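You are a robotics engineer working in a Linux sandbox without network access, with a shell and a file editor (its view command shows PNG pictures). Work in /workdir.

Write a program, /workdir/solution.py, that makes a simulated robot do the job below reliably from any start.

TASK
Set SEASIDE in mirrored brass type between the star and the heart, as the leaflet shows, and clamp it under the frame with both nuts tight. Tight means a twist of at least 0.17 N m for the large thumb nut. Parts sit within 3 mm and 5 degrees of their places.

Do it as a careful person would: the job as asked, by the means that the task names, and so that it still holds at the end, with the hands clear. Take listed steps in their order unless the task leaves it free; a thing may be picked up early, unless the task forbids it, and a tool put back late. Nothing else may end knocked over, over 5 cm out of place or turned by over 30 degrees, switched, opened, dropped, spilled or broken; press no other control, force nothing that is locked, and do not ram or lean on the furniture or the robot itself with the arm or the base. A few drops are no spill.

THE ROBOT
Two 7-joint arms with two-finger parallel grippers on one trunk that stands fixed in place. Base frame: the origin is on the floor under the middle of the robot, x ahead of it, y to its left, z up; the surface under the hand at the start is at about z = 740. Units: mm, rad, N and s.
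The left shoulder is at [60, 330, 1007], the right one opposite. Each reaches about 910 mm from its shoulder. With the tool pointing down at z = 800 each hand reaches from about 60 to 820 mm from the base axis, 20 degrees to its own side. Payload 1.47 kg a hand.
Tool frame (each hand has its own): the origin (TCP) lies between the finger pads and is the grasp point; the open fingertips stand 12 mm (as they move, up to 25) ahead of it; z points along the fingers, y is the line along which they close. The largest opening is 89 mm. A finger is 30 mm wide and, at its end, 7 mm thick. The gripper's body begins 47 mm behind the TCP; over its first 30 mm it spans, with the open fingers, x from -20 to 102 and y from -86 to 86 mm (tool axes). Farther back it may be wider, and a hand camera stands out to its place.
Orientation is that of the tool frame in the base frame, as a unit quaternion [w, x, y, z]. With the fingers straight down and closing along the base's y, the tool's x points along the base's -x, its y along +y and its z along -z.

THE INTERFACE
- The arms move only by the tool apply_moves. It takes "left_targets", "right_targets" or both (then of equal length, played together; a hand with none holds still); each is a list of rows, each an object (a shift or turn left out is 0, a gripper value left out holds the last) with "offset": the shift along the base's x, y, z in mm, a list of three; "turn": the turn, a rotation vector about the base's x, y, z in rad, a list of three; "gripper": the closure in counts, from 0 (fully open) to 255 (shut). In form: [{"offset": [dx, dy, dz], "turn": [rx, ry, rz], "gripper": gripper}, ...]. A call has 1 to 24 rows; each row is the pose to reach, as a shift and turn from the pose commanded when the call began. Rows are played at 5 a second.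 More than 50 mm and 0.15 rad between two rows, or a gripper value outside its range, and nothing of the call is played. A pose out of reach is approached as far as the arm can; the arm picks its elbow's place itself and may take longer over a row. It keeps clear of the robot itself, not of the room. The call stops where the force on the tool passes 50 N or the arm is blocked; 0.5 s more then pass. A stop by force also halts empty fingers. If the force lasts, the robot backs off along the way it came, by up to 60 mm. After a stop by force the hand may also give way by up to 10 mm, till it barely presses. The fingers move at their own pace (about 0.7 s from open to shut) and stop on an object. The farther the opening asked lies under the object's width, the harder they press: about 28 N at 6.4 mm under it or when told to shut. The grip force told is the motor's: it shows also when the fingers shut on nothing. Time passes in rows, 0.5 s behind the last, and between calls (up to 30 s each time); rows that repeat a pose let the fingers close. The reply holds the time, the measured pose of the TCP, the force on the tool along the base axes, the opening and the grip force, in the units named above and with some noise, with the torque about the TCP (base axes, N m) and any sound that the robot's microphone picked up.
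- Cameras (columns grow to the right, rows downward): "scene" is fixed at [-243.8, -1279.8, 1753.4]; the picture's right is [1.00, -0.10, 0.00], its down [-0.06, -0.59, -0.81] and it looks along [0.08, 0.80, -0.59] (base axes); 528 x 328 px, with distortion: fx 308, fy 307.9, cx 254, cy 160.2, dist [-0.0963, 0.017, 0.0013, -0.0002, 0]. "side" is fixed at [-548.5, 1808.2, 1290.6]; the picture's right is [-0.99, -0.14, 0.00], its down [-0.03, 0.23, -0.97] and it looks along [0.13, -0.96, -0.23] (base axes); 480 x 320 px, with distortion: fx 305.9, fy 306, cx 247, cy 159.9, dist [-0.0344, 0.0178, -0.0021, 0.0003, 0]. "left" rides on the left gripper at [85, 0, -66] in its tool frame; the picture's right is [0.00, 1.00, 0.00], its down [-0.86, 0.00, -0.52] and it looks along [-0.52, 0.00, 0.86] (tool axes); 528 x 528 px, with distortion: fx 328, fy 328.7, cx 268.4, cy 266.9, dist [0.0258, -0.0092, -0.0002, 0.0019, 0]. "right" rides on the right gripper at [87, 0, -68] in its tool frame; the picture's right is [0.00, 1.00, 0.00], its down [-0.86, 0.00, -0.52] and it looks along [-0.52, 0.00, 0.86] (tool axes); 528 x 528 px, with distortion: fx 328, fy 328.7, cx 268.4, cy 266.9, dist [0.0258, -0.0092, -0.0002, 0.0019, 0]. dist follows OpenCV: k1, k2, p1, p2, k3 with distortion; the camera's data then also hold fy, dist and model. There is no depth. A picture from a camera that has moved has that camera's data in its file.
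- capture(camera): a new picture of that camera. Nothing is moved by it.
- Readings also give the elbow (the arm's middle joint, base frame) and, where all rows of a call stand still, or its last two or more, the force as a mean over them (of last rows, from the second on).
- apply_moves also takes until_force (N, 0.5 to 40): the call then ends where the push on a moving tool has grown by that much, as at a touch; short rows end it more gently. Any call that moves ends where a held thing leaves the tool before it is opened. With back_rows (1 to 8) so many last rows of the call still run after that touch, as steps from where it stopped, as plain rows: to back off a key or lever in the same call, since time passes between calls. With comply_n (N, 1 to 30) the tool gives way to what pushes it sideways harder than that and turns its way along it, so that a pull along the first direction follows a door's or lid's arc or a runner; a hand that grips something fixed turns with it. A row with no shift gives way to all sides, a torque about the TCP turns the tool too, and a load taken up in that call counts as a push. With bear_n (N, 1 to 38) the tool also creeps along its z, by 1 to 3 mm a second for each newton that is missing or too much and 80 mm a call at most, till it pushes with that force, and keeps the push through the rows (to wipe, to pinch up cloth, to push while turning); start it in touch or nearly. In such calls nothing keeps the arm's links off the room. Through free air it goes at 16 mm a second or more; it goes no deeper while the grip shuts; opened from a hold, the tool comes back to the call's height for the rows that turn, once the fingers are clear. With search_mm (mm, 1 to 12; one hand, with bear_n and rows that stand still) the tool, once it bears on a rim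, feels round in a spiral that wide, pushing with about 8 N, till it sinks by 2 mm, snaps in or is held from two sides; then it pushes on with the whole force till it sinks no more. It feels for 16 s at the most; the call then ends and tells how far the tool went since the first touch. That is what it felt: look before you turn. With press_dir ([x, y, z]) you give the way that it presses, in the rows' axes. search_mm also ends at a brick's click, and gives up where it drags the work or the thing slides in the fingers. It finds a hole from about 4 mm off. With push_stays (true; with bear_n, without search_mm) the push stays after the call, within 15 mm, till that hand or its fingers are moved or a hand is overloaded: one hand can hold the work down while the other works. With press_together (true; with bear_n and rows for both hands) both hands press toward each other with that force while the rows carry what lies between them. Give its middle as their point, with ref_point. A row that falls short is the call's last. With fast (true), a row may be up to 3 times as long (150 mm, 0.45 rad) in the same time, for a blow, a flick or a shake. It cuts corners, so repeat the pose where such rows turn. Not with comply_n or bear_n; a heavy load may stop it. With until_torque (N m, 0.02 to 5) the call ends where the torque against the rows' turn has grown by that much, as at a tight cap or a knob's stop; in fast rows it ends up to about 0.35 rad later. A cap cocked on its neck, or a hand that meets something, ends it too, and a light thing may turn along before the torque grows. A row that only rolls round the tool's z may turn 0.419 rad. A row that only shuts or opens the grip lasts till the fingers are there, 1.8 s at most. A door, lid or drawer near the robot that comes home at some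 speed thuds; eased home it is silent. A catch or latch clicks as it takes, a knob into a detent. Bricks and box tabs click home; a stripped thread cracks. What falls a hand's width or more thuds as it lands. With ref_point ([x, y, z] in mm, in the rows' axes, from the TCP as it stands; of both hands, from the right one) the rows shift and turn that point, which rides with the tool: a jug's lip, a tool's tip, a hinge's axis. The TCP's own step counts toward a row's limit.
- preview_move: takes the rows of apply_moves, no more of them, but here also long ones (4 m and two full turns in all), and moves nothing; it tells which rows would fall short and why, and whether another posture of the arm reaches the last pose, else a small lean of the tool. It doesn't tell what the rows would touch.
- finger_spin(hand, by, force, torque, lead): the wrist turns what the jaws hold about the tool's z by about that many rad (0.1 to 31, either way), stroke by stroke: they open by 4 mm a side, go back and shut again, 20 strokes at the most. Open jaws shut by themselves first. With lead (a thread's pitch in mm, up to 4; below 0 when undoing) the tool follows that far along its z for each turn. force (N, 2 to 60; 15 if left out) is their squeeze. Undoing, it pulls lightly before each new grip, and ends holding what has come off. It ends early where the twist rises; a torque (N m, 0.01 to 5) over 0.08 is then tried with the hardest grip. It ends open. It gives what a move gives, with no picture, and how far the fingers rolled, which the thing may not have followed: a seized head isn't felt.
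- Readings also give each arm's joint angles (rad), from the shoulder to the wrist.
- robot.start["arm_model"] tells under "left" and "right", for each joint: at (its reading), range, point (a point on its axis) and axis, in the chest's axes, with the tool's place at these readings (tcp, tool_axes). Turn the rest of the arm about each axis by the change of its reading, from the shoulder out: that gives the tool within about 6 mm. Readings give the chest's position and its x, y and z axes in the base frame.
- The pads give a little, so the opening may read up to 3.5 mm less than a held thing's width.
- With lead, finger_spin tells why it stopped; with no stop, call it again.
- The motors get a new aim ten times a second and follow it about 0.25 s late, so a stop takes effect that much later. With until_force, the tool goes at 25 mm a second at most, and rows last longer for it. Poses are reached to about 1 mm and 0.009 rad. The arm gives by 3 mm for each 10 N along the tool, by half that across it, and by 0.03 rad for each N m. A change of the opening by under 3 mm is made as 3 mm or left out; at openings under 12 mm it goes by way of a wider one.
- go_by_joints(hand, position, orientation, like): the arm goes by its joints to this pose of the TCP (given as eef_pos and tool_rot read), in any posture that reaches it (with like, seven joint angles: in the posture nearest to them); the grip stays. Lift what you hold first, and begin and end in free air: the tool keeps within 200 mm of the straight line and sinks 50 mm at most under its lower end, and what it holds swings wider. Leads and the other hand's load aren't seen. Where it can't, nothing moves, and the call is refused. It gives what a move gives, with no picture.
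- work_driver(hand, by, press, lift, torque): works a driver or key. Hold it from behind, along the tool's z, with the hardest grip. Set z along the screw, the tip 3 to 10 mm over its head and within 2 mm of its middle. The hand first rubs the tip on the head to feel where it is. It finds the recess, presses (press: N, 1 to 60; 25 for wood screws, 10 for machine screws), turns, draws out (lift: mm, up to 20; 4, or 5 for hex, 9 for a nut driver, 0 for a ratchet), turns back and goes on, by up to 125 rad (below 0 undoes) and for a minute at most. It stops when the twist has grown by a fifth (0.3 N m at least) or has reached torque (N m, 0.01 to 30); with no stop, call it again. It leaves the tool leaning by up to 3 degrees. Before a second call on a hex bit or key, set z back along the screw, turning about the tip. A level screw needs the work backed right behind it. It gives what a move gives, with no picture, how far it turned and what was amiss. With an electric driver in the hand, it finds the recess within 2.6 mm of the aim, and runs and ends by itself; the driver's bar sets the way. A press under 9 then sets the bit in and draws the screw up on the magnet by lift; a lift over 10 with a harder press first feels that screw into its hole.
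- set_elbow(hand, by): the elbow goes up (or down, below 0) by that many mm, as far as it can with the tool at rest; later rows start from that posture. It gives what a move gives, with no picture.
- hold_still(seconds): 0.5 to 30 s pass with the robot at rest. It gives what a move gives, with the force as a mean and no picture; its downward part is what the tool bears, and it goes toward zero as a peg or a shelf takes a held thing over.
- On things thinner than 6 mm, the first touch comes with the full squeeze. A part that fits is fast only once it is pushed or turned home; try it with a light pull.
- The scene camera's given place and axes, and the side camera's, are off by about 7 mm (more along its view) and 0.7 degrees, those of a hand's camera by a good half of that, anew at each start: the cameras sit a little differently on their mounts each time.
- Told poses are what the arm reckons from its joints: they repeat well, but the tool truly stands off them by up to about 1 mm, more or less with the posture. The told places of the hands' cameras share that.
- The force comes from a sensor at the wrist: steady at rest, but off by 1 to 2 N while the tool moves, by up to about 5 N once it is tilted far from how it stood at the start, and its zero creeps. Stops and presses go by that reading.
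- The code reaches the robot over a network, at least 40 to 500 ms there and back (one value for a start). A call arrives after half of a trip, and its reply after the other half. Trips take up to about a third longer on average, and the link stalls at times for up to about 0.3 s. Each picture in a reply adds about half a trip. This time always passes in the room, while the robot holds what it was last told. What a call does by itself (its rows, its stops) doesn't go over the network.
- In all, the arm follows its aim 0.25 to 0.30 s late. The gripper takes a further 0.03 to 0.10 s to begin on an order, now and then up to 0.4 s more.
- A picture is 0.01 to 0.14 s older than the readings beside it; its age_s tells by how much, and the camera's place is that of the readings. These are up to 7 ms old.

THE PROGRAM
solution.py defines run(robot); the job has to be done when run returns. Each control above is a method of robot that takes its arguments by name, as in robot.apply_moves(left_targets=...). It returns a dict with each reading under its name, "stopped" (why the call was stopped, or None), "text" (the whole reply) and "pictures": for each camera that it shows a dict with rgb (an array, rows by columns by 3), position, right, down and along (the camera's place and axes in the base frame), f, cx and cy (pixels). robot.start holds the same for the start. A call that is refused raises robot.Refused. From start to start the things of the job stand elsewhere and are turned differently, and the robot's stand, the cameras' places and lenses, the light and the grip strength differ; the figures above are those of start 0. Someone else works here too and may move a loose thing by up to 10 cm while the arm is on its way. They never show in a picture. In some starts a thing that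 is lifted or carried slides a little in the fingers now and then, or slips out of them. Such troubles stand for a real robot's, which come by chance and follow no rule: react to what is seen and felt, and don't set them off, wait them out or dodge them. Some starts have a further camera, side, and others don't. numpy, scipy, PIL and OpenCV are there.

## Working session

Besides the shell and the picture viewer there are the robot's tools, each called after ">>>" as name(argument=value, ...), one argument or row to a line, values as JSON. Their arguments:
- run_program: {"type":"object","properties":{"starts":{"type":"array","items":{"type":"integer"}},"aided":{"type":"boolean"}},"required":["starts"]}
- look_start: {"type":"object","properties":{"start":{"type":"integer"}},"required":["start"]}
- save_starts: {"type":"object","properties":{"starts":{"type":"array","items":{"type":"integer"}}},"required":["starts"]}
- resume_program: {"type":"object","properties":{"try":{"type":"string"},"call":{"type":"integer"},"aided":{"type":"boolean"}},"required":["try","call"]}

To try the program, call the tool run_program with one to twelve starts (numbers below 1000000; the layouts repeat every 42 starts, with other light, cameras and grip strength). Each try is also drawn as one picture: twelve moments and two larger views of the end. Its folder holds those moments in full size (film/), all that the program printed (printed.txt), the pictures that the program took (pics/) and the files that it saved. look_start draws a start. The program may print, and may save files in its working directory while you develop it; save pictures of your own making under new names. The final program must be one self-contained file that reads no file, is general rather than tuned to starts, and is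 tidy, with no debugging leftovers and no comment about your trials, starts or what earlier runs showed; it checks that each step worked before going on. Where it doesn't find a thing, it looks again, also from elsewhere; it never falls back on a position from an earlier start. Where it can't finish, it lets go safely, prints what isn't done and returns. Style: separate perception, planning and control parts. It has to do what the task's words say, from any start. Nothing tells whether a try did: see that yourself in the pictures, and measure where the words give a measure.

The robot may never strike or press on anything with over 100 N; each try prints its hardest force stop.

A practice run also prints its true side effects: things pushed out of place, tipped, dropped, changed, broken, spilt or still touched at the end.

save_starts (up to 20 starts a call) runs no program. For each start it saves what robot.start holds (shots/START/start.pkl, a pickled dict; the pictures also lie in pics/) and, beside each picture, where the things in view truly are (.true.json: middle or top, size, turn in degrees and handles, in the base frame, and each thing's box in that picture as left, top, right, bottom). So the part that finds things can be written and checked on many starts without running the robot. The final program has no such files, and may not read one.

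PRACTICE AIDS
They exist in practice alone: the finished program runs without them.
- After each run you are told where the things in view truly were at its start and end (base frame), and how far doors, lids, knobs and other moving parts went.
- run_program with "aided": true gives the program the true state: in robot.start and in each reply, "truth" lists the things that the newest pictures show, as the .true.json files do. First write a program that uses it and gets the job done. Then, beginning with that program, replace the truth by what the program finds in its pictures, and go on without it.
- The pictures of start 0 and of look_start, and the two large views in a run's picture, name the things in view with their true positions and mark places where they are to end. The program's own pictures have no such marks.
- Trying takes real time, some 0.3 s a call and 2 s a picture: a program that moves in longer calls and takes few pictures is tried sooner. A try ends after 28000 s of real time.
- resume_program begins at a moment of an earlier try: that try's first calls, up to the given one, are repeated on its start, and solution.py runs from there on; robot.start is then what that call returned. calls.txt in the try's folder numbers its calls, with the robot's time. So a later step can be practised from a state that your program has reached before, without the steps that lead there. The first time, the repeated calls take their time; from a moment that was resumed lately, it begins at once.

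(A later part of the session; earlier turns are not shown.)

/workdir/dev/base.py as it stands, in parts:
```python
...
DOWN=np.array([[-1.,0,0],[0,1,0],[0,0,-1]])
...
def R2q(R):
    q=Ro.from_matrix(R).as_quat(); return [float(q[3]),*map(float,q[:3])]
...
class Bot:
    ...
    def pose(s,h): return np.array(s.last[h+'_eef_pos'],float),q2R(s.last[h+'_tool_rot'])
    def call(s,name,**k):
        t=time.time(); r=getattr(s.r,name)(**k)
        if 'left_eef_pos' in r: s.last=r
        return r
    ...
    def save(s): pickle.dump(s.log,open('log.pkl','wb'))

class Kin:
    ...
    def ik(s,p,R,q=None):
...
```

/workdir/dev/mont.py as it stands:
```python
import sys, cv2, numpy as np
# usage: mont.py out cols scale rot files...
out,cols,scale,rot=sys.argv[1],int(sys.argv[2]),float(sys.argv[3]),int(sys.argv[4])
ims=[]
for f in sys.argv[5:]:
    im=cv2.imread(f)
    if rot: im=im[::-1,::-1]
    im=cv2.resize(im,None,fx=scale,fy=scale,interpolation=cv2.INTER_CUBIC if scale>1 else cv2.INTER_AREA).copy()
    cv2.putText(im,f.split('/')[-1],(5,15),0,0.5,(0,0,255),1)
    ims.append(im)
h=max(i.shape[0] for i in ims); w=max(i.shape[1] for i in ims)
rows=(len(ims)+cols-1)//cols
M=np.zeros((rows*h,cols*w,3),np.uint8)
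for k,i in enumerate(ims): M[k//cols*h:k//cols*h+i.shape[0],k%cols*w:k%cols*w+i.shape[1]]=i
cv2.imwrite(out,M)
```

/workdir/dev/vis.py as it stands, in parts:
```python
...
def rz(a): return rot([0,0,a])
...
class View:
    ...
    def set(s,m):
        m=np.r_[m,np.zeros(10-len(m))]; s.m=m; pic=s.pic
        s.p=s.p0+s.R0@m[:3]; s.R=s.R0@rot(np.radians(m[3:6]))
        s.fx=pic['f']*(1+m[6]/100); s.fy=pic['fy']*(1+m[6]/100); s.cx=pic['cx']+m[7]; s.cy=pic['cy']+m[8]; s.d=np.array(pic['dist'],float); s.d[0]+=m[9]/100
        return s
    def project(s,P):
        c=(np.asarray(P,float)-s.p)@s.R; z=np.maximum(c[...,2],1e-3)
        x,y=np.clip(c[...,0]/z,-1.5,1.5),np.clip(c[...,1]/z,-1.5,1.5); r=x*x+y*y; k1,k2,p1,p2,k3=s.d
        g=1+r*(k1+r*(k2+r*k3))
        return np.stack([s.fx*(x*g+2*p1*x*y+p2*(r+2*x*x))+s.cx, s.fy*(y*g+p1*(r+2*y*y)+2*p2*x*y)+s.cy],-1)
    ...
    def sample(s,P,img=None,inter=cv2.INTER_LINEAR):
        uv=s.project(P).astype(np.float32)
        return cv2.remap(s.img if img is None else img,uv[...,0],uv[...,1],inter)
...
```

View /tmp/a.png

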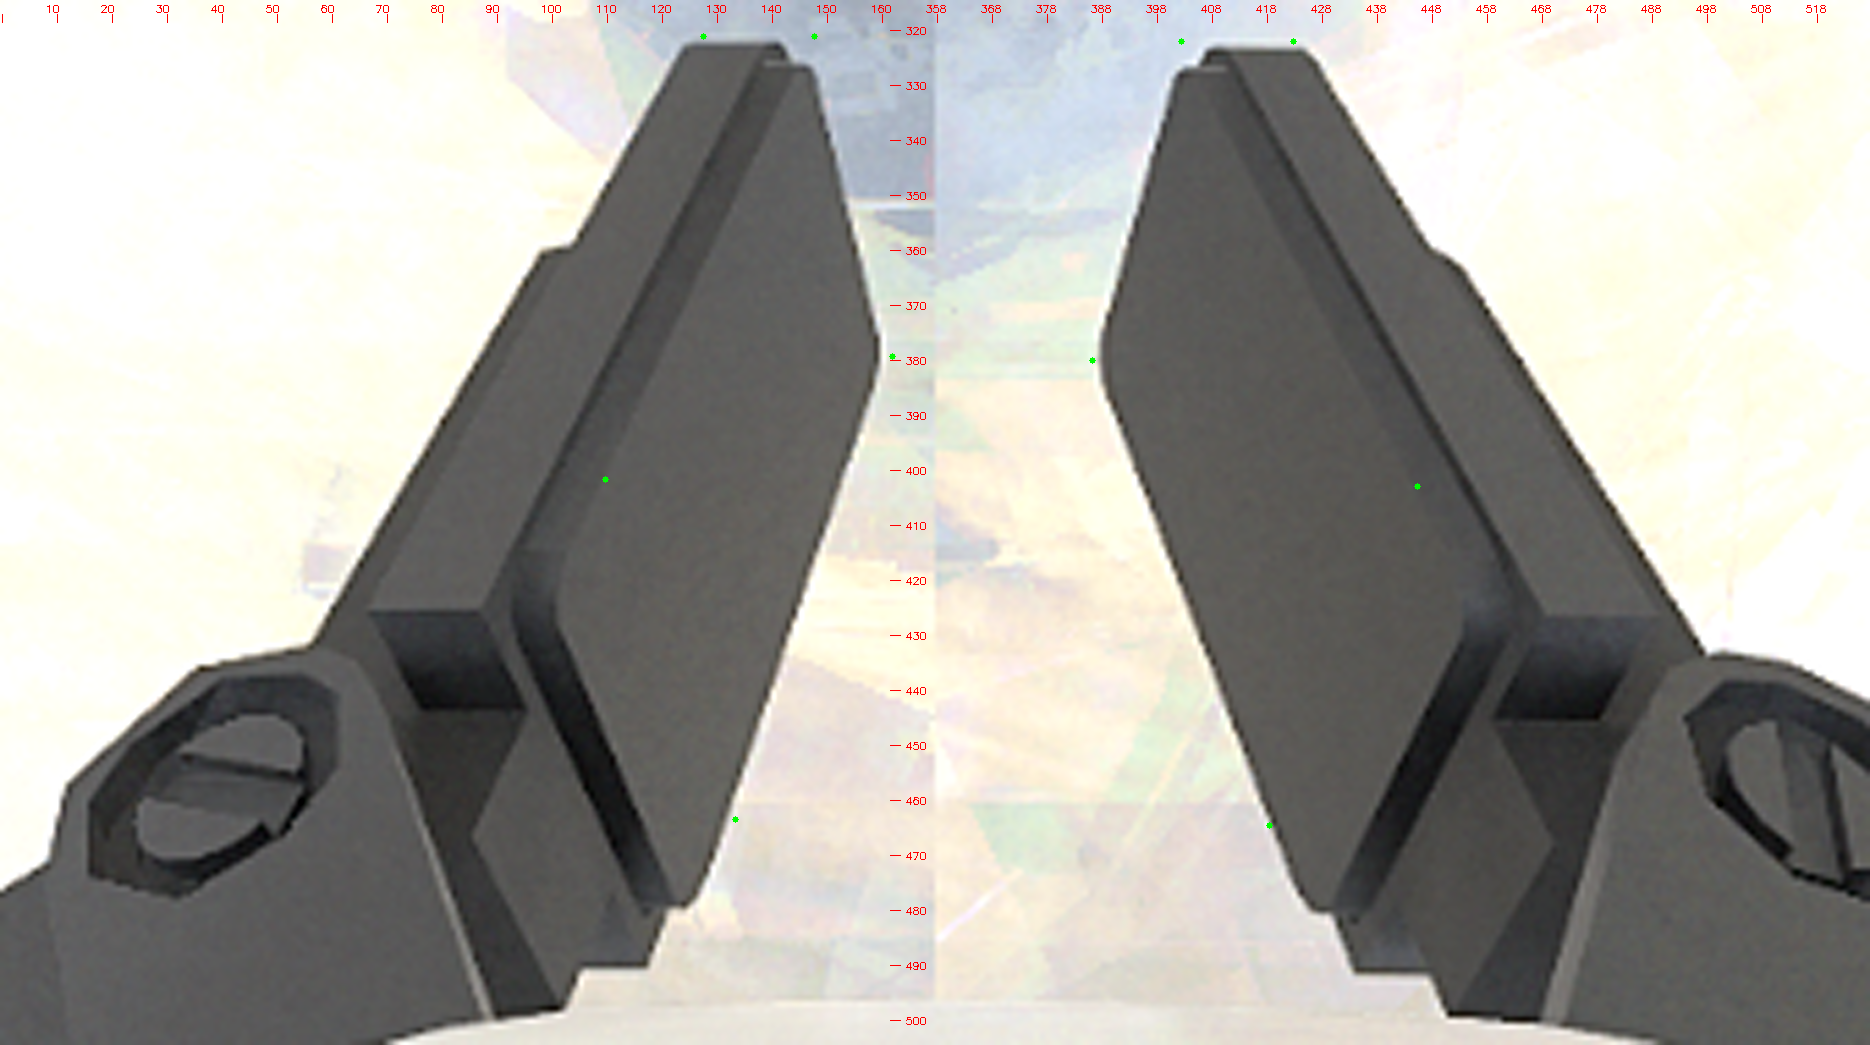

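```bash
cd /workdir/dev && cat >> vis.py <<'E'
RC=Ro.from_matrix(np.array([[0,-0.856,-0.517],[1,0,0],[0,-0.517,0.856]])).as_matrix()
def seg(a,b,step=1.0):
    a,b=np.array(a,float),np.array(b,float); n=max(2,int(np.linalg.norm(b-a)/step)+1)
    return np.linspace(a,b,n),np.tile((b-a)/np.linalg.norm(b-a),(n,1))
def normals(v,P,T):
    uv=v.project(P); t=v.project(P+0.2*T)-uv; t/=np.linalg.norm(t,axis=1)[:,None]+1e-9
    return uv,np.c_[-t[:,1],t[:,0]],t
def find_edges(img,uv,n,t,r,sign=None):
    s=np.arange(-r-1.5,r+1.51,0.25)
    pr=0
    for k in (-1,0,1):
        q=(uv[:,None]+s[None,:,None]*n[:,None]+k*t[:,None]).astype(np.float32)
        pr=pr+cv2.remap(img,q[...,0],q[...,1],cv2.INTER_CUBIC)/3
    d=(pr[:,6:]-pr[:,:-6]); s=s[3:-3]
    d=np.abs(d) if sign is None else d*sign[:,None]
    j=d[:,3:-3].argmax(1)+3; i=np.arange(len(j))
    a,b,c=d[i,j-2],d[i,j],d[i,j+2]
    o=s[j]+0.5*np.clip(0.5*(a-c)/np.minimum(a-2*b+c,-1e-6),-1,1)
    return o,b
def finger(par):
    a,zp,xp,b,zt,c,z6=par; P=[];T=[];S=[];ID=[]
    for s in (-1,1):
        for k,(A,B,inside) in enumerate([((11,a,zp),(-11,a,zp),(0,0,-1)),((-xp,a,7),(-xp,a,-20),(1,0,0)),((16,b,8),(16,b,-1),(0,-1,0)),((16,47.5,zt),(16,50.5,zt),(0,0,-1)),((12,c,-4),(12,c,-22),(0,-1,0))]):
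            m=np.array([1,s,1]); p,t=seg(m*A,m*B,0.7); P.append(p);T.append(t);S.append(np.tile(m*inside,(len(p),1)));ID+= [k]*len(p)
    return np.vstack(P),np.vstack(T),np.vstack(S),np.array(ID)
def toolview(pic,m,p0):
    v=View(pic); v.R0=RC; v.p0=np.array(p0,float); return v.set(m)
E
cat > t4.py <<'E'
from vis import *
L=pickle.load(open('/workdir/runs/006_start0/log.pkl','rb'))
LV=[View(r['pictures']['left']) for r in L if 'left' in r['pictures']]
RV=[View(r['pictures']['right']) for r in L if 'right' in r['pictures']][:19]
x,obs=pickle.load(open('cal1.pkl','rb'))
def meas(v,g,par,r):
    P,T,S,ID=finger(par); uv,n,t=normals(v,P,T); sg=-np.sign(((v.project(P+0.2*S)-uv)*n).sum(1))
    o,b=find_edges(g,uv,n,t,r,sg); return uv+o[:,None]*n,n,b
par=np.array([44.45,11,15,52,11.5,55,0])
m=np.array([-3.2,0.14,-11.89,-0.54,0.39,-0.19]); m=x[:10]
v=toolview(LV[0].pic,m,[85.2,0,-66]); g=np.median([w.img.mean(-1) for w in LV],0).astype(np.float32)
for r in (6,3,2):
    e,n,b=meas(v,g,par,r)
    s=least_squares(lambda p:((v.project(finger(p)[0])-e)*n).sum(1),par,loss='soft_l1',f_scale=0.3); par=s.x
    print(par,s.fun.std())
ID=finger(par)[3]; h=len(ID)//2
for k in range(5): print(k,s.fun[:h][ID[:h]==k].mean().round(2),s.fun[h:][ID[h:]==k].mean().round(2),s.fun[ID==k].std().round(2))
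def calib(v,g,m):
    P=finger(par)[0]
    for r in (25,8,3,2):
        v.set(m); e,n,b=meas(v,g,par,r)
        s=least_squares(lambda m:np.r_[((v.set(m).project(P)-e)*n).sum(1),m[3:]*(0.3 if r<5 else 10)],m,loss='soft_l1',f_scale=0.3); m=s.x
    return m,np.median(np.abs(s.fun))
print(calib(v,g,np.zeros(6)))
for w in LV[:6]: print(calib(v,w.img.mean(-1),np.zeros(6)))
v=toolview(RV[0].pic,np.zeros(6),[86.4,0,-67.2]); g=np.median([w.img.mean(-1) for w in RV],0).astype(np.float32)
print('right',calib(v,g,np.zeros(6)))
for w in RV[:6]: print(calib(v,w.img.mean(-1),np.zeros(6)))
E
python3 t4.py
```

```text
[46.09 14.24 18.6  51.38  9.65 55.51  0.  ] 0.25037339336633996
[46.07 14.18 18.53 51.39  9.66 55.51  0.  ] 0.41309988342505527
[46.07 14.17 18.52 51.39  9.66 55.51  0.  ] 0.3093363575147136
0 -0.07 0.04 0.37
1 -0.0 -0.0 0.06
2 -0.19 -0.2 0.05
3 -0.04 -0.04 0.05
4 -0.57 -0.58 0.12
(array([ -1.63,   0.21, -11.81,  -0.45,  -0.16,  -0.08]), np.float64(0.09143507230685977))
(array([ -1.61,   0.22, -11.82,  -0.45,  -0.16,  -0.07]), np.float64(0.10373094097059607))
(array([ -1.68,   0.22, -11.81,  -0.45,  -0.13,  -0.08]), np.float64(0.0966566166911463))
(array([ -1.62,   0.16, -11.8 ,  -0.49,  -0.16,  -0.08]), np.float64(0.0975283410311061))
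(array([ -1.67,   0.17, -11.81,  -0.47,  -0.14,  -0.08]), np.float64(0.09779588812339834))
(array([ -1.63,   0.16, -11.78,  -0.49,  -0.16,  -0.08]), np.float64(0.09281817553813794))
(array([ -1.65,   0.27, -11.83,  -0.43,  -0.16,  -0.09]), np.float64(0.10464402191277354))
right (array([ 1.08, -0.01, -1.02, -0.94,  0.41, -0.27]), np.float64(0.35257040386664434))
(array([ 1.46, -0.09, -1.05, -0.98,  0.27, -0.15]), np.float64(0.2618773092428202))
(array([ 1.11,  0.07, -1.03, -0.89,  0.4 , -0.26]), np.float64(0.3104150589271813))
(array([ 1.09,  0.11, -1.06, -0.87,  0.41, -0.27]), np.float64(0.302349762524275))
(array([ 0.75, -0.05, -1.03, -0.96,  0.54, -0.32]), np.float64(0.3455312227479018))
(array([ 0.84,  0.07, -1.06, -0.89,  0.51, -0.3 ]), np.float64(0.3204662418818697))
(array([ 1.08,  0.01, -1.03, -0.93,  0.4 , -0.28]), np.float64(0.4006866614405813))
```

```bash
cd /workdir/dev && cat > t5.py <<'E'
from vis import *
L=pickle.load(open('/workdir/runs/006_start0/log.pkl','rb'))
m=np.array([0.6,0,-1.03,-0.93,0.6,-0.3])
RV=[View(r['pictures']['right'],m) for r in L if 'right' in r['pictures']][:19]
H=np.array([599,30,0.]); R=rz(np.radians(44))
def ortho(v,o,e1,e2,ur,vr,res=0.1):
    u=np.arange(ur[0],ur[1],res); w=np.arange(vr[1],vr[0],-res); U,W=np.meshgrid(u,w)
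    P=(np.array(o)+U[...,None]*e1+W[...,None]*e2)@R.T+H
    I=v.sample(P,inter=cv2.INTER_CUBIC); I=np.clip(I/np.percentile(I,99)*255,0,255).astype(np.uint8)
    for a in range(int(np.ceil(ur[0]/5))*5,ur[1],5):
        x=int((a-ur[0])/res); cv2.line(I,(x,0),(x,8),(255,0,0)); cv2.putText(I,str(a),(x-12,20),0,0.35,(255,0,0))
    for a in range(int(np.ceil(vr[0]/5))*5,vr[1],5):
        y=int((vr[1]-a)/res); cv2.line(I,(0,y),(8,y),(255,0,0)); cv2.putText(I,str(a),(10,y+4),0,0.35,(255,0,0))
    return I
X,Y,Z=np.eye(3)
a=ortho(RV[2],[0,0,758],X,Y,(-130,-40),(-30,30)); b=ortho(RV[3],[0,0,758],X,Y,(-130,-40),(-30,30))
c=ortho(RV[7],[0,0,0],X,Z,(-130,-40),(730,790)); d=ortho(RV[7],[0,-19,0],X,Z,(-130,-40),(730,790))
cv2.imwrite('/tmp/a.png',np.vstack([np.hstack([a,b]),np.hstack([c,d])])[...,::-1])
E
python3 t5.py
```

```text
(no output)
```

View /tmp/a.png

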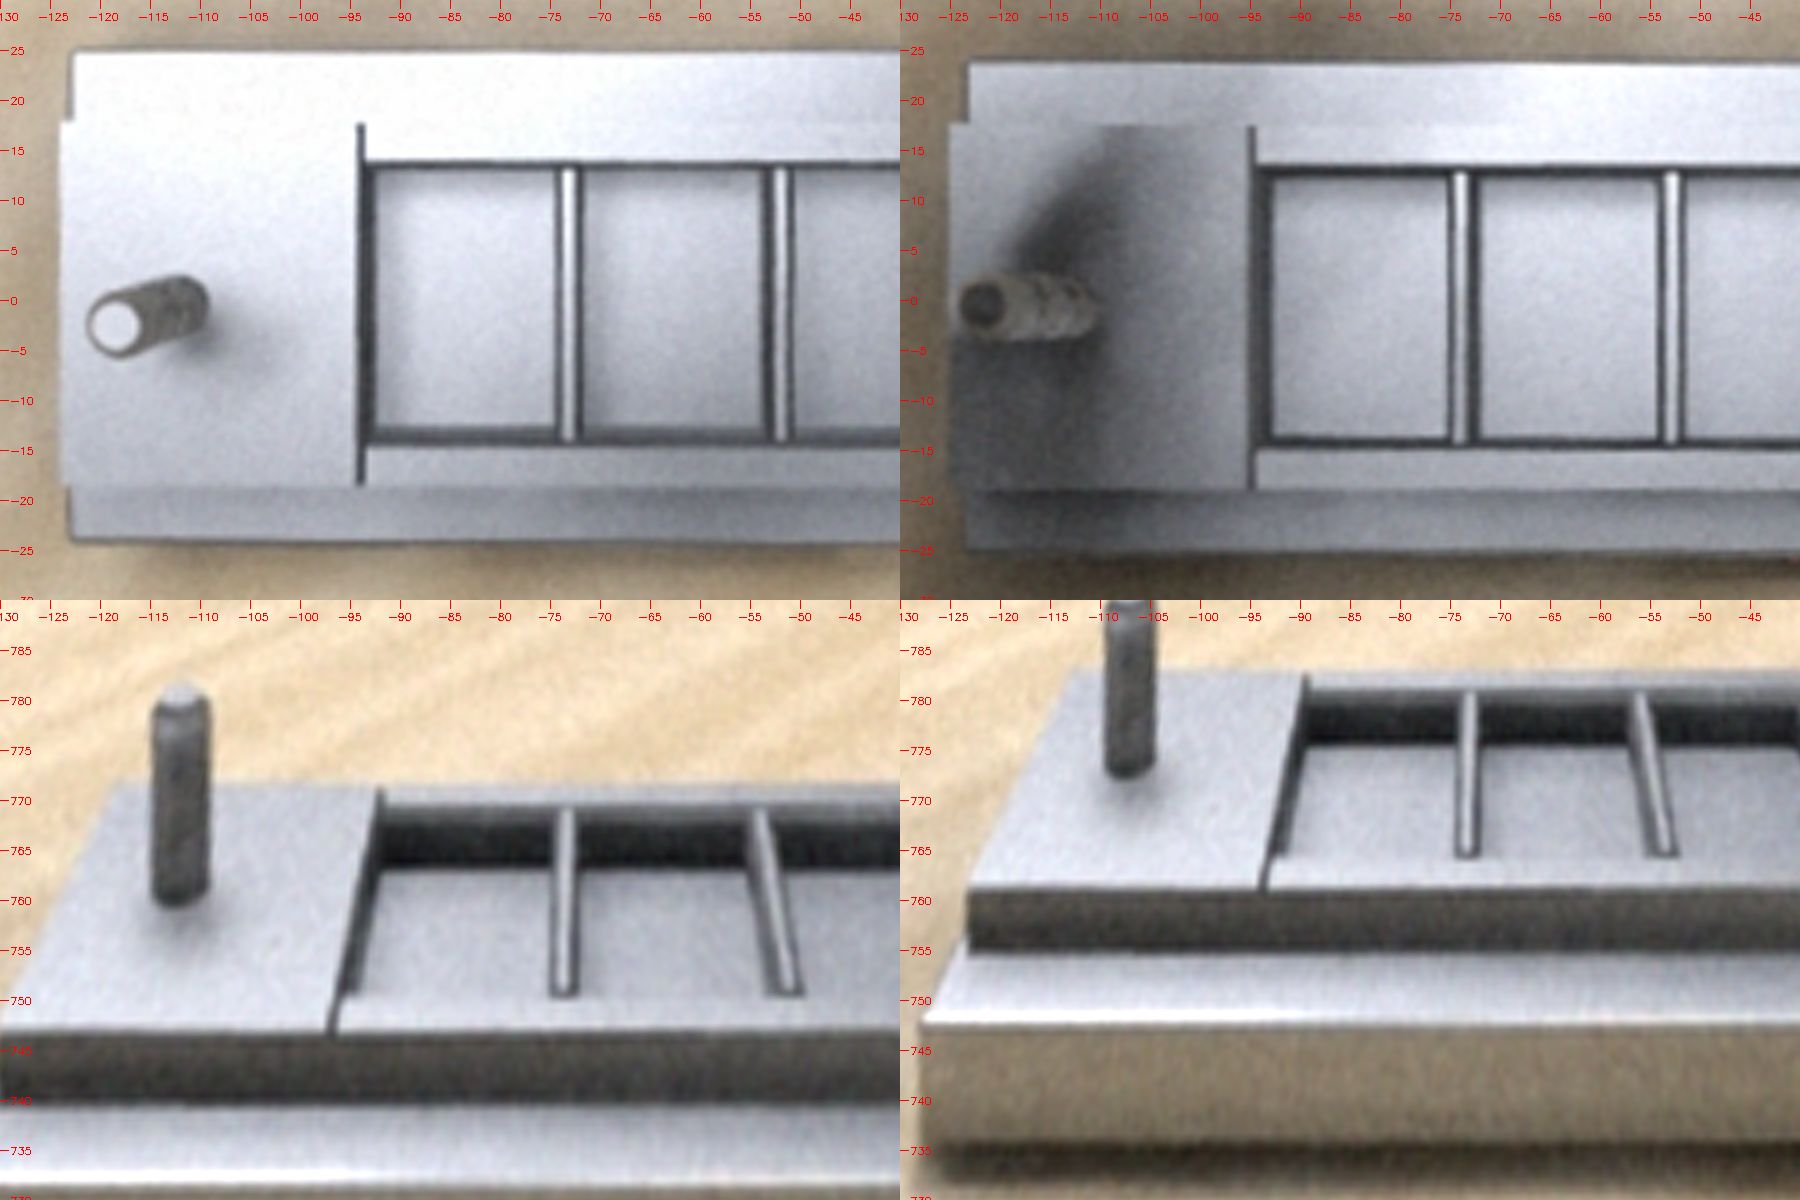

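```bash
cd /workdir && cat >> dev/base.py <<'E'

class Arm:
    def __init__(s,b,h):
        s.b=b; s.h=h; s.p,s.R=b.pose(h)
    def sync(s): s.p,s.R=s.b.pose(s.h)
    def rep(s,tag,r):
        h=s.h; p1,R1=s.b.pose(h)
        print(tag,h[0],'at',p1,'err',p1-s.p,Ro.from_matrix(R1@s.R.T).as_rotvec()*57.3,'F',r[h+'_force'],'T',r[h+'_torque'],'w',r[h+'_gripper_width'],r[h+'_finger_force'],'t',r['time'],r['stopped'] or '')
        ex=[l for l in r['text'].split('\n') if not l.startswith(('left','right','chest','time'))]
        if ex: print('    ',ex)
    def joints(s,p,R):
        q,e=Kin(s.b.r.start,s.h).ik(np.array(p,float),R)
        r=s.b.call('go_by_joints',hand=s.h,position=list(map(float,p)),orientation=R2q(R),like=list(map(float,q)))
        s.p,s.R=np.array(p,float),R; s.rep('goj',r); return r
    def to(s,p,R=None,step=30,astep=0.14,hold=0,**k):
        if R is None: R=s.R
        d=np.array(p,float)-s.p; w=Ro.from_matrix(R@s.R.T).as_rotvec()
        n=max(1,int(np.ceil(max(np.linalg.norm(d)/step,np.linalg.norm(w)/astep))))
        if n+hold>24:
            s.to(s.p+d/2,Ro.from_rotvec(w/2).as_matrix()@s.R,step,astep); return s.to(p,R,step,astep,hold,**k)
        rows=[dict(offset=list(map(float,d*(i+1)/n)),turn=list(map(float,w*(i+1)/n))) for i in range(n)]
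        rows+=[rows[-1]]*hold
        r=s.b.call('apply_moves',**{s.h+'_targets':rows},**k)
        s.p,s.R=np.array(p,float),R; s.rep('to',r)
        if r['stopped'] or k.get('bear_n'): s.sync()
        return r
    def by(s,d,**k): return s.to(s.p+np.array(d,float),**k)
    def grip(s,w):
        g=int(np.clip(round((89.2-w)/0.3525),0,255)); r=s.b.call('apply_moves',**{s.h+'_targets':[dict(gripper=g)]}); s.rep('grip',r); return r
    def snap(s):
        r=s.b.snap(s.h); s.b.log[-1]['state']={k:v for k,v in s.b.last.items() if k not in('pictures','truth')}; return r
def truth(r,name): return [(t['centre'],t['yaw'],t['tilt']) for t in r['truth'] if t['name']==name]
E
cat > dev/e3.py <<'E'
def run(robot):
    b=Bot(robot); D=np.radians
    L,R=Arm(b,'left'),Arm(b,'right')
    Ry=lambda a: rz(D(a))@DOWN
    R.joints([599,30,850],Ry(44-180)); R.grip(72); R.snap()
    R.to([599,30,762]); R.grip(0); R.snap()
    R.by([0,0,30],step=8,hold=3); print(truth(R.snap(),'type holder'))
    R.to([430,0,792],Ry(-90),step=20,astep=0.08,hold=3); print(truth(R.snap(),'type holder'))
    R.by([0,0,-40],step=4,until_force=8); R.grip(72); R.by([0,0,80]); r=R.snap(); print(truth(r,'type holder'))
    R.joints([400,-330,950],Ry(-60))
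    (c,yaw,_),=truth(r,'type holder'); c=np.array(c); A=rz(D(yaw))
    # heart
    L.joints([540,278,830],Ry(-85+180)); L.grip(36); L.snap()
    off=rz(D(-85))@[6.5,0,0]
    L.to(np.array([540,278,782])+off); L.snap(); L.grip(0); L.snap()
    L.by([0,0,50]); print(truth(L.snap(),'heart type'))
    p=c+A@[-84.8+6.5,0,0]; p[2]=830
    L.joints(p,Ry(yaw+180)); L.by([0,0,-30]); print(truth(L.snap(),'heart type'))
    L.by([0,0,-14],step=2,until_force=4); print(truth(L.snap(),'heart type'))
    L.grip(32); L.by([0,0,40]); print(truth(L.snap(),'heart type'))
    # E with an error of 1.5 mm
    L.joints([540,398,830],Ry(-82+180)); L.grip(36)
    off=rz(D(-82))@[6.5,0,0]
    L.to(np.array([540,398,782])+off); L.grip(0); L.by([0,0,50])
    p=c+A@[-63.6+6.5,0,0]; p[2]=830
    L.joints(p,Ry(yaw+180)); 
    for e in ([0,2.0],[0,1.2],[0,0.6],[0,-0.6],[0,-1.2],[0,-2.0],[2,0],[1.2,0],[0.6,0],[-0.6,0]):
        q=c+A@[-63.6+6.5+e[0],e[1],0]; q[2]=799
        L.to(q,Ry(yaw+180)); print(e); L.by([0,0,-12],step=2,until_force=4); L.by([0,0,9])
    L.snap()
    b.save()
E
cat dev/base.py dev/e3.py > solution.py
```

```text
(no output)
```

>>> run_program(
  starts=[0],
  aided=true,
)

```text
start 0: the program ran to its end; ended at 97 s after 69 calls; force stops 0; side effects: ty e2 is still touched; picture: runs/007_start0/film.png
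truly, at the start (base frame, mm): type holder middle [599.0, 30.0, 760.0], turned 44.0 degrees; star type middle [612.0, 218.0, 760.0], turned -90.0 degrees; letter s type middle [684.0, 278.0, 760.0], turned 90.0 degrees; letter e type middle [540.0, 398.0, 760.0], turned -82.0 degrees; letter a type middle [540.0, 218.0, 760.0], turned -90.0 degrees; letter s type middle [612.0, 338.0, 760.0], turned 0.0 degrees; letter i type middle [540.0, 338.0, 760.0], turned -96.0 degrees; letter d type middle [700.0, 338.0, 760.0], turned -30.0 degrees; letter e type middle [612.0, 278.0, 760.0], turned 180.0 degrees; heart type middle [540.0, 278.0, 760.0], turned -85.0 degrees; clamp frame middle [666.0, -290.0, 756.0], turned -111.0 degrees; large thumb nut middle [574.0, -247.0, 758.0], turned -77.0 degrees; large thumb nut middle [567.0, -316.0, 758.0], turned -91.0 degrees; letter t type middle [612.0, 398.0, 760.0], turned 85.0 degrees; type board middle [610.0, 320.0, 744.0], turned -90.0 degrees; letter r type middle [684.0, 398.0, 760.0], turned -90.0 degrees
truly, at the end (base frame, mm): type holder middle [431.0, 2.0, 760.0], turned 90.0 degrees; letter s type middle [684.0, 278.0, 760.0], turned 90.0 degrees; letter e type middle [431.0, -62.0, 780.0], turned 90.0 degrees; letter a type middle [540.0, 218.0, 760.0], turned -90.0 degrees; letter s type middle [612.0, 338.0, 760.0], turned 0.0 degrees; letter i type middle [540.0, 338.0, 760.0], turned -96.0 degrees; letter d type middle [700.0, 338.0, 760.0], turned -30.0 degrees; letter e type middle [612.0, 278.0, 760.0], turned 180.0 degrees; heart type middle [431.0, -83.0, 766.0], turned 90.0 degrees; clamp frame middle [666.0, -290.0, 756.0], turned -111.0 degrees; large thumb nut middle [574.0, -247.0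, 758.0], turned -77.0 degrees; large thumb nut middle [567.0, -316.0, 758.0], turned -91.0 degrees; clamp board middle [612.0, -307.0, 748.0], turned -91.0 degrees; eyelet tin middle [515.0, -525.0, 755.0], turned -84.0 degrees; red tape gun middle [399.0, -628.0, 769.0], turned 0.0 degrees; letter f type middle [684.0, 218.0, 760.0], turned -90.0 degrees
: the force on the tool changed by as much as was asked; the commanded pose now lies on the row's line, as far along as the tool got"]
to l at [431.8 -54.5 801.8] err [-0.1  0.3  0. ] [ 0.16 -0.    0.  ] F [0.1, -0.3, -1.0] T [0.05, 0.01, 0.0] w 18.0 28.0 t 79.8 
to l at [431.4 -53.  799.2] err [0.4 0.1 0.2] [ 0.41 -0.08 -0.16] F [0.1, -0.5, -0.5] T [0.08, 0.0, 0.0] w 18.0 27.9 t 80.7 
[2, 0]
to l at [431.3 -54.6 788. ] err [ 0.3 -1.5  1. ] [ 0.32 -0.16 -0.16] F [-0.1, -2.9, 0.1] T [-0.04, -0.02, 0.04] w 18.0 28.0 t 82.6 
to l at [431.4 -53.2 795.3] err [ 0.4 -0.1 -0.7] [ 0.49 -0.   -0.16] F [-0.1, -0.3, -1.0] T [0.05, -0.02, 0.0] w 18.0 27.6 t 83.6 
to l at [430.9 -53.8 798.7] err [-0.1  0.1 -0.3] [ 0.41 -0.08 -0.16] F [-0.1, -0.4, -1.1] T [0.06, -0.02, 0.0] w 18.0 28.4 t 84.5 
[1.2, 0]
to l at [431.3 -54.6 787.8] err [ 0.3 -0.7  0.8] [ 0.32 -0.16 -0.16] F [0.2, -2.7, 0.1] T [-0.03, 0.01, 0.03] w 18.0 27.8 t 86.4 
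to l at [431.  -54.7 796.5] err [ 0.  -0.8  0.5] [ 0.49 -0.   -0.16] F [0.0, -0.4, -1.0] T [0.07, 0.0, 0.0] w 18.0 27.9 t 88.1 
to l at [431.  -54.6 798.7] err [ 0.  -0.1 -0.3] [ 0.49 -0.   -0.32] F [0.0, -0.5, -1.0] T [0.09, -0.01, 0.0] w 18.0 28.2 t 89.7 
[0.6, 0]
to l at [431.3 -54.6 787.8] err [ 0.3 -0.1  0.8] [ 0.41 -0.08 -0.16] F [0.2, -0.4, 0.0] T [0.04, 0.0, 0.01] w 18.0 28.0 t 91.8 stopped in row 6 (left hand): the force on the tool changed by as much as was asked; the commanded pose now lies on the row's line, as far along as the tool got
     ["stopped in row 6 (left hand): the force on the tool changed by as much as was asked; the commanded pose now lies on the row's line, as far along as the tool got"]
to l at [431.  -54.4 796.5] err [-0.3  0.2 -0.3] [0.08 0.08 0.  ] F [-0.2, -0.4, -0.9] T [0.08, -0.03, -0.01] w 18.0 28.1 t 92.7 
to l at [430.9 -55.5 799.3] err [-0.1  0.2  0.3] [0.   0.   0.32] F [0.1, -0.2, -0.8] T [0.03, 0.01, 0.0] w 18.0 27.9 t 93.7 
[-0.6, 0]
to l at [431.6 -55.  792.6] err [0.6 0.7 5.6] [0.   0.   0.32] F [0.2, 0.5, -0.6] T [0.07, 0.02, 0.0] w 18.0 27.7 t 95.5 stopped in row 6 (left hand): the force on the tool changed by as much as was asked; the commanded pose now lies on the row's line, as far along as the tool got
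     ["stopped in row 6 (left hand): the force on the tool changed by as much as was asked; the commanded pose now lies on the row's line, as far along as the tool got"]
to l at [430.9 -55.1 802.4] err [-0.7 -0.1  0.8] [ 0.    0.   -0.16] F [0.0, -0.5, -0.8] T [0.08, 0.0, 0.0] w 18.0 27.8 t 96.4
```

```bash
cd /workdir; grep -v '^     \["stopped in' runs/007_start0/printed.txt | sed 's/stopped in row.*/STOP/' | cut -c1-170 | head -58; ls runs/007_start0/pics | grep png | tr '\n' ' '
```

```text
goj r at [599.2  30.2 849.8] err [ 0.2  0.2 -0.2] [-0.04  0.11  0.05] F [-0.1, -0.1, -0.4] T [0.02, -0.02, 0.0] w 88.9 0.0 t 3.4 
grip r at [599.2  30.2 850. ] err [0.2 0.2 0. ] [-0.04  0.11  0.05] F [0.0, 0.1, 0.1] T [-0.03, 0.0, 0.0] w 71.9 0.0 t 4.4 
to r at [598.6  29.4 761.3] err [-0.4 -0.6 -0.7] [-0.04  0.11  0.05] F [0.0, 0.2, 0.1] T [-0.05, 0.0, 0.0] w 71.9 0.0 t 6.1 
grip r at [598.3  29.7 762.1] err [-0.7 -0.3  0.1] [-0.04  0.11  0.05] F [0.1, 0.1, -0.1] T [0.03, 0.04, -0.04] w 51.9 27.9 t 7.9 
to r at [599.   30.3 791.7] err [ 0.   0.3 -0.3] [-0.17  0.43  0.05] F [0.0, 0.0, -15.1] T [-0.01, 0.0, 0.0] w 51.9 27.8 t 11.0 
[([600.0, 31.0, 790.0], 44.0, 0)]
to r at [430.4   0.1 793.9] err [0.4 0.1 1.9] [-0.24  0.41 -0.32] F [0.0, -0.1, -15.0] T [-0.01, -0.01, 0.01] w 51.9 27.8 t 14.9 
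[([431.0, 1.0, 792.0], 90.0, 0)]
to r at [430.8   0.7 762.3] err [ 0.8  0.7 10.3] [-0.32 -0.    0.16] F [-0.3, 0.4, -12.2] T [0.21, 0.1, 0.07] w 51.9 27.9 t 17.8 STOP
grip r at [429.9  -0.1 759.9] err [-0.9 -0.8 -2.4] [0. 0. 0.] F [-0.1, 0.0, 0.1] T [-0.02, -0.02, 0.0] w 71.5 0.1 t 19.8 
to r at [429.4   0.1 839.4] err [-1.4 -0.6 -2.9] [ 0.16  0.   -0.  ] F [0.2, 0.0, -0.3] T [-0.02, 0.04, 0.0] w 71.5 0.0 t 21.0 
[([431.0, 2.0, 760.0], 90.0, 0)]
goj r at [ 399.6 -330.1  949.4] err [-0.4 -0.1 -0.6] [ 0.    0.   -0.26] F [-0.2, 0.1, 0.1] T [-0.03, -0.03, 0.0] w 71.5 0.1 t 23.8 
goj l at [539.7 278.  829.4] err [-0.3  0.  -0.6] [-0.08 -0.08 -0.06] F [-0.2, -0.1, -0.2] T [0.02, -0.02, -0.01] w 88.9 0.0 t 26.2 
grip l at [539.7 278.  829.7] err [-0.3  0.  -0.3] [-0.07 -0.25 -0.06] F [-0.1, -0.1, -0.2] T [0.02, -0.01, -0.01] w 36.3 0.0 t 27.5 
to l at [540.6 270.7 782. ] err [ 0.03 -0.82  0.  ] [-0.01  0.16 -0.06] F [0.0, -0.1, 0.1] T [0.02, -0.02, 0.0] w 36.3 0.1 t 28.8 
grip l at [540.3 271.  781.9] err [-0.27 -0.52 -0.1 ] [-0.01  0.16 -0.06] F [-0.1, -0.1, 0.2] T [0.02, -0.01, 0.0] w 18.0 27.8 t 30.3 
to l at [540.9 272.  832.1] err [0.33 0.48 0.1 ] [-0.08  0.08 -0.06] F [-0.2, -0.3, -0.7] T [0.05, -0.02, 0.0] w 18.0 28.1 t 31.7 
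[([540.0, 279.0, 810.0], -85.0, 0)]
goj l at [431.1 -76.3 830.4] err [0.1 0.  0.4] [ 0.16 -0.   -0.16] F [0.0, -0.1, -0.7] T [0.03, 0.01, 0.0] w 18.0 27.5 t 37.0 
to l at [431.2 -76.2 801. ] err [0.2 0.1 1. ] [-0.   -0.16 -0.32] F [-0.1, -0.3, -0.3] T [0.05, -0.01, 0.0] w 18.0 27.8 t 37.9 
[([430.0, -82.0, 777.0], 90.0, 0)]
to l at [431.2 -76.4 788. ] err [ 0.2 -0.1  2. ] [ 0.16 -0.   -0.32] F [-0.1, -0.2, 0.5] T [0.05, -0.02, 0.0] w 18.0 28.1 t 40.5 STOP
[([431.0, -83.0, 766.0], 90.0, 0)]
grip l at [431.2 -76.4 788. ] err [0. 0. 0.] [ 0.   -0.    0.32] F [-0.1, -0.4, 0.1] T [0.07, -0.02, 0.0] w 31.9 0.0 t 41.8 
to l at [431.  -75.9 828.4] err [-0.2  0.5  0.4] [-0.16 -0.16  0.32] F [-0.2, -0.3, -0.1] T [0.06, -0.03, 0.01] w 31.9 0.1 t 42.8 
[([431.0, -83.0, 766.0], 90.0, 0)]
goj l at [540.1 398.1 829.9] err [ 0.1  0.1 -0.1] [-0.08 -0.09 -0.13] F [-0.1, -0.6, -0.3] T [0.08, -0.01, 0.0] w 31.9 0.1 t 48.4 
grip l at [540.1 397.9 829.9] err [ 0.1 -0.1 -0.1] [-0.08 -0.09 -0.13] F [0.0, -0.6, -0.2] T [0.08, 0.0, -0.01] w 36.1 0.1 t 49.5 
to l at [540.6 391.4 782.1] err [-0.3  -0.16  0.1 ] [-0.08 -0.09 -0.13] F [0.1, -0.4, -0.1] T [0.05, 0.0, 0.0] w 36.1 0.1 t 50.5 
grip l at [540.3 391.2 782. ] err [-0.6  -0.36  0.  ] [-0.08 -0.09 -0.13] F [-0.2, -0.2, -0.2] T [0.02, 0.01, 0.0] w 18.0 28.5 t 51.6 
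to l at [540.2 391.3 831.7] err [-0.7  -0.26 -0.3 ] [-0.16 -0.01 -0.13] F [-0.1, -0.3, -1.2] T [0.04, 0.0, 0.0] w 18.0 27.9 t 52.7 
goj l at [430.9 -54.7 829.7] err [-0.1  0.4 -0.3] [-0.16  0.   -0.16] F [0.0, -0.3, -0.9] T [0.05, 0.01, 0.0] w 18.0 28.3 t 58.0 
to l at [428.8 -54.9 798.8] err [-0.2  0.2 -0.2] [-0.16  0.   -0.16] F [-0.1, -0.2, -0.9] T [0.05, -0.02, 0.0] w 18.0 27.9 t 59.0 
[0, 2.0]
to l at [429.3 -54.7 794.6] err [0.3 0.4 7.6] [-0.08 -0.08 -0.16] F [1.0, 0.0, -0.2] T [0.05, -0.02, 0.01] w 18.0 28.1 t 60.7 STOP
to l at [428.7 -54.4 803.6] err [-0.6  0.3  0. ] [-0.08  0.08 -0.  ] F [-0.1, -0.3, -1.1] T [0.05, -0.02, 0.0] w 18.0 27.9 t 61.6 
to l at [429.9 -55.7 799.3] err [ 0.1 -0.6  0.3] [-0.16  0.    0.32] F [-0.1, -0.3, -0.8] T [0.05, -0.01, 0.0] w 18.0 28.3 t 62.5 
[0, 1.2]
to l at [430.2 -55.8 793.7] err [ 0.4 -0.7  6.7] [-0.08 -0.08  0.32] F [1.0, 0.3, -0.3] T [0.04, -0.05, 0.0] w 18.0 28.2 t 64.2 STOP
to l at [429.  -55.5 802.7] err [-1.2  0.3  0. ] [ 0.08  0.08 -0.16] F [-0.1, -0.1, -1.0] T [0.03, -0.02, 0.01] w 18.0 27.8 t 65.1 
to l at [429.6 -54.6 798.7] err [-0.8  0.5 -0.3] [-0.16  0.   -0.16] F [-0.1, -0.5, -1.0] T [0.07, -0.02, 0.0] w 18.0 27.3 t 66.0 
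[0, 0.6]
to l at [431.1 -54.3 787.9] err [0.7 0.8 0.9] [-0.08 -0.24 -0.08] F [2.4, 0.1, 1.0] T [0.06, -0.03, 0.04] w 18.0 28.4 t 67.9 
to l at [429.3 -54.5 795.4] err [-1.1  0.6 -0.6] [ 0.    0.16 -0.16] F [0.1, -0.4, -0.9] T [0.08, 0.03, 0.0] w 18.0 28.6 t 68.9 
to l at [430.8 -54.5 798.6] err [-0.8  0.6 -0.4] [-0.16  0.   -0.16] F [0.1, -0.4, -1.0] T [0.08, 0.02, 0.0] w 18.0 27.9 t 69.8 
[0, -0.6]
to l at [431.3 -54.6 787.7] err [-0.3  0.5  0.7] [-0.16  0.   -0.16] F [-0.1, -0.3, 0.9] T [0.09, -0.03, 0.01] w 18.0 28.4 t 71.7 
to l at [430.9 -54.5 795.4] err [-0.7  0.6 -0.6] [ 0.    0.   -0.16] F [-0.2, -0.5, -0.9] T [0.08, -0.03, -0.01] w 18.0 28.2 t 72.6 
to l at [431.1 -54.5 798.4] err [-1.1  0.6 -0.6] [-0.16  0.   -0.16] F [-0.1, -0.5, -1.0] T [0.08, -0.02, 0.0] w 18.0 27.9 t 73.4 
[0, -1.2]
to l at [431.5 -54.7 787.7] err [-0.7  0.4  0.7] [-0.08 -0.08 -0.16] F [-0.4, -0.3, 1.3] T [0.1, -0.04, 0.01] w 18.0 27.8 t 75.3 
to l at [431.2 -54.5 795.4] err [-1.   0.6 -0.6] [ 0.    0.   -0.16] F [-0.1, -0.6, -0.9] T [0.09, -0.02, -0.01] w 18.0 27.7 t 76.3 
to l at [432.3 -54.6 798.7] err [-0.7  0.5 -0.3] [-0.16  0.   -0.16] F [0.1, -0.3, -0.9] T [0.06, 0.02, -0.01] w 18.0 27.5 t 77.2 
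[0, -2.0]
to l at [431.9 -54.8 792.8] err [-1.1  0.3  5.8] [-0.16  0.   -0.16] F [-0.5, -0.2, -0.3] T [0.07, 0.0, 0.0] w 18.0 27.8 t 79.0 STOP
to l at [431.8 -54.5 801.8] err [-0.1  0.3  0. ] [ 0.16 -0.    0.  ] F [0.1, -0.3, -1.0] T [0.05, 0.01, 0.0] w 18.0 28.0 t 79.8 
to l at [431.4 -53.  799.2] err [0.4 0.1 0.2] [ 0.41 -0.08 -0.16] F [0.1, -0.5, -0.5] T [0.08, 0.0, 0.0] w 18.0 27.9 t 80.7 
000_left.png 000_right.png 000_scene.png 000_side.png 003_right.png 007_right.png 009_right.png 012_right.png 017_right.png 022_left.png 025_left.png 027_left.png 029_left.png 033_left.png 035_left.png 039_left.png 084_left.png 
```

```bash
cd /workdir; P=runs/007_start0/pics; python3 dev/mont.py /tmp/a.png 3 1.2 1 $P/022_left.png $P/029_left.png $P/033_left.png $P/035_left.png $P/039_left.png $P/084_left.png
```

```text
(no output)
```

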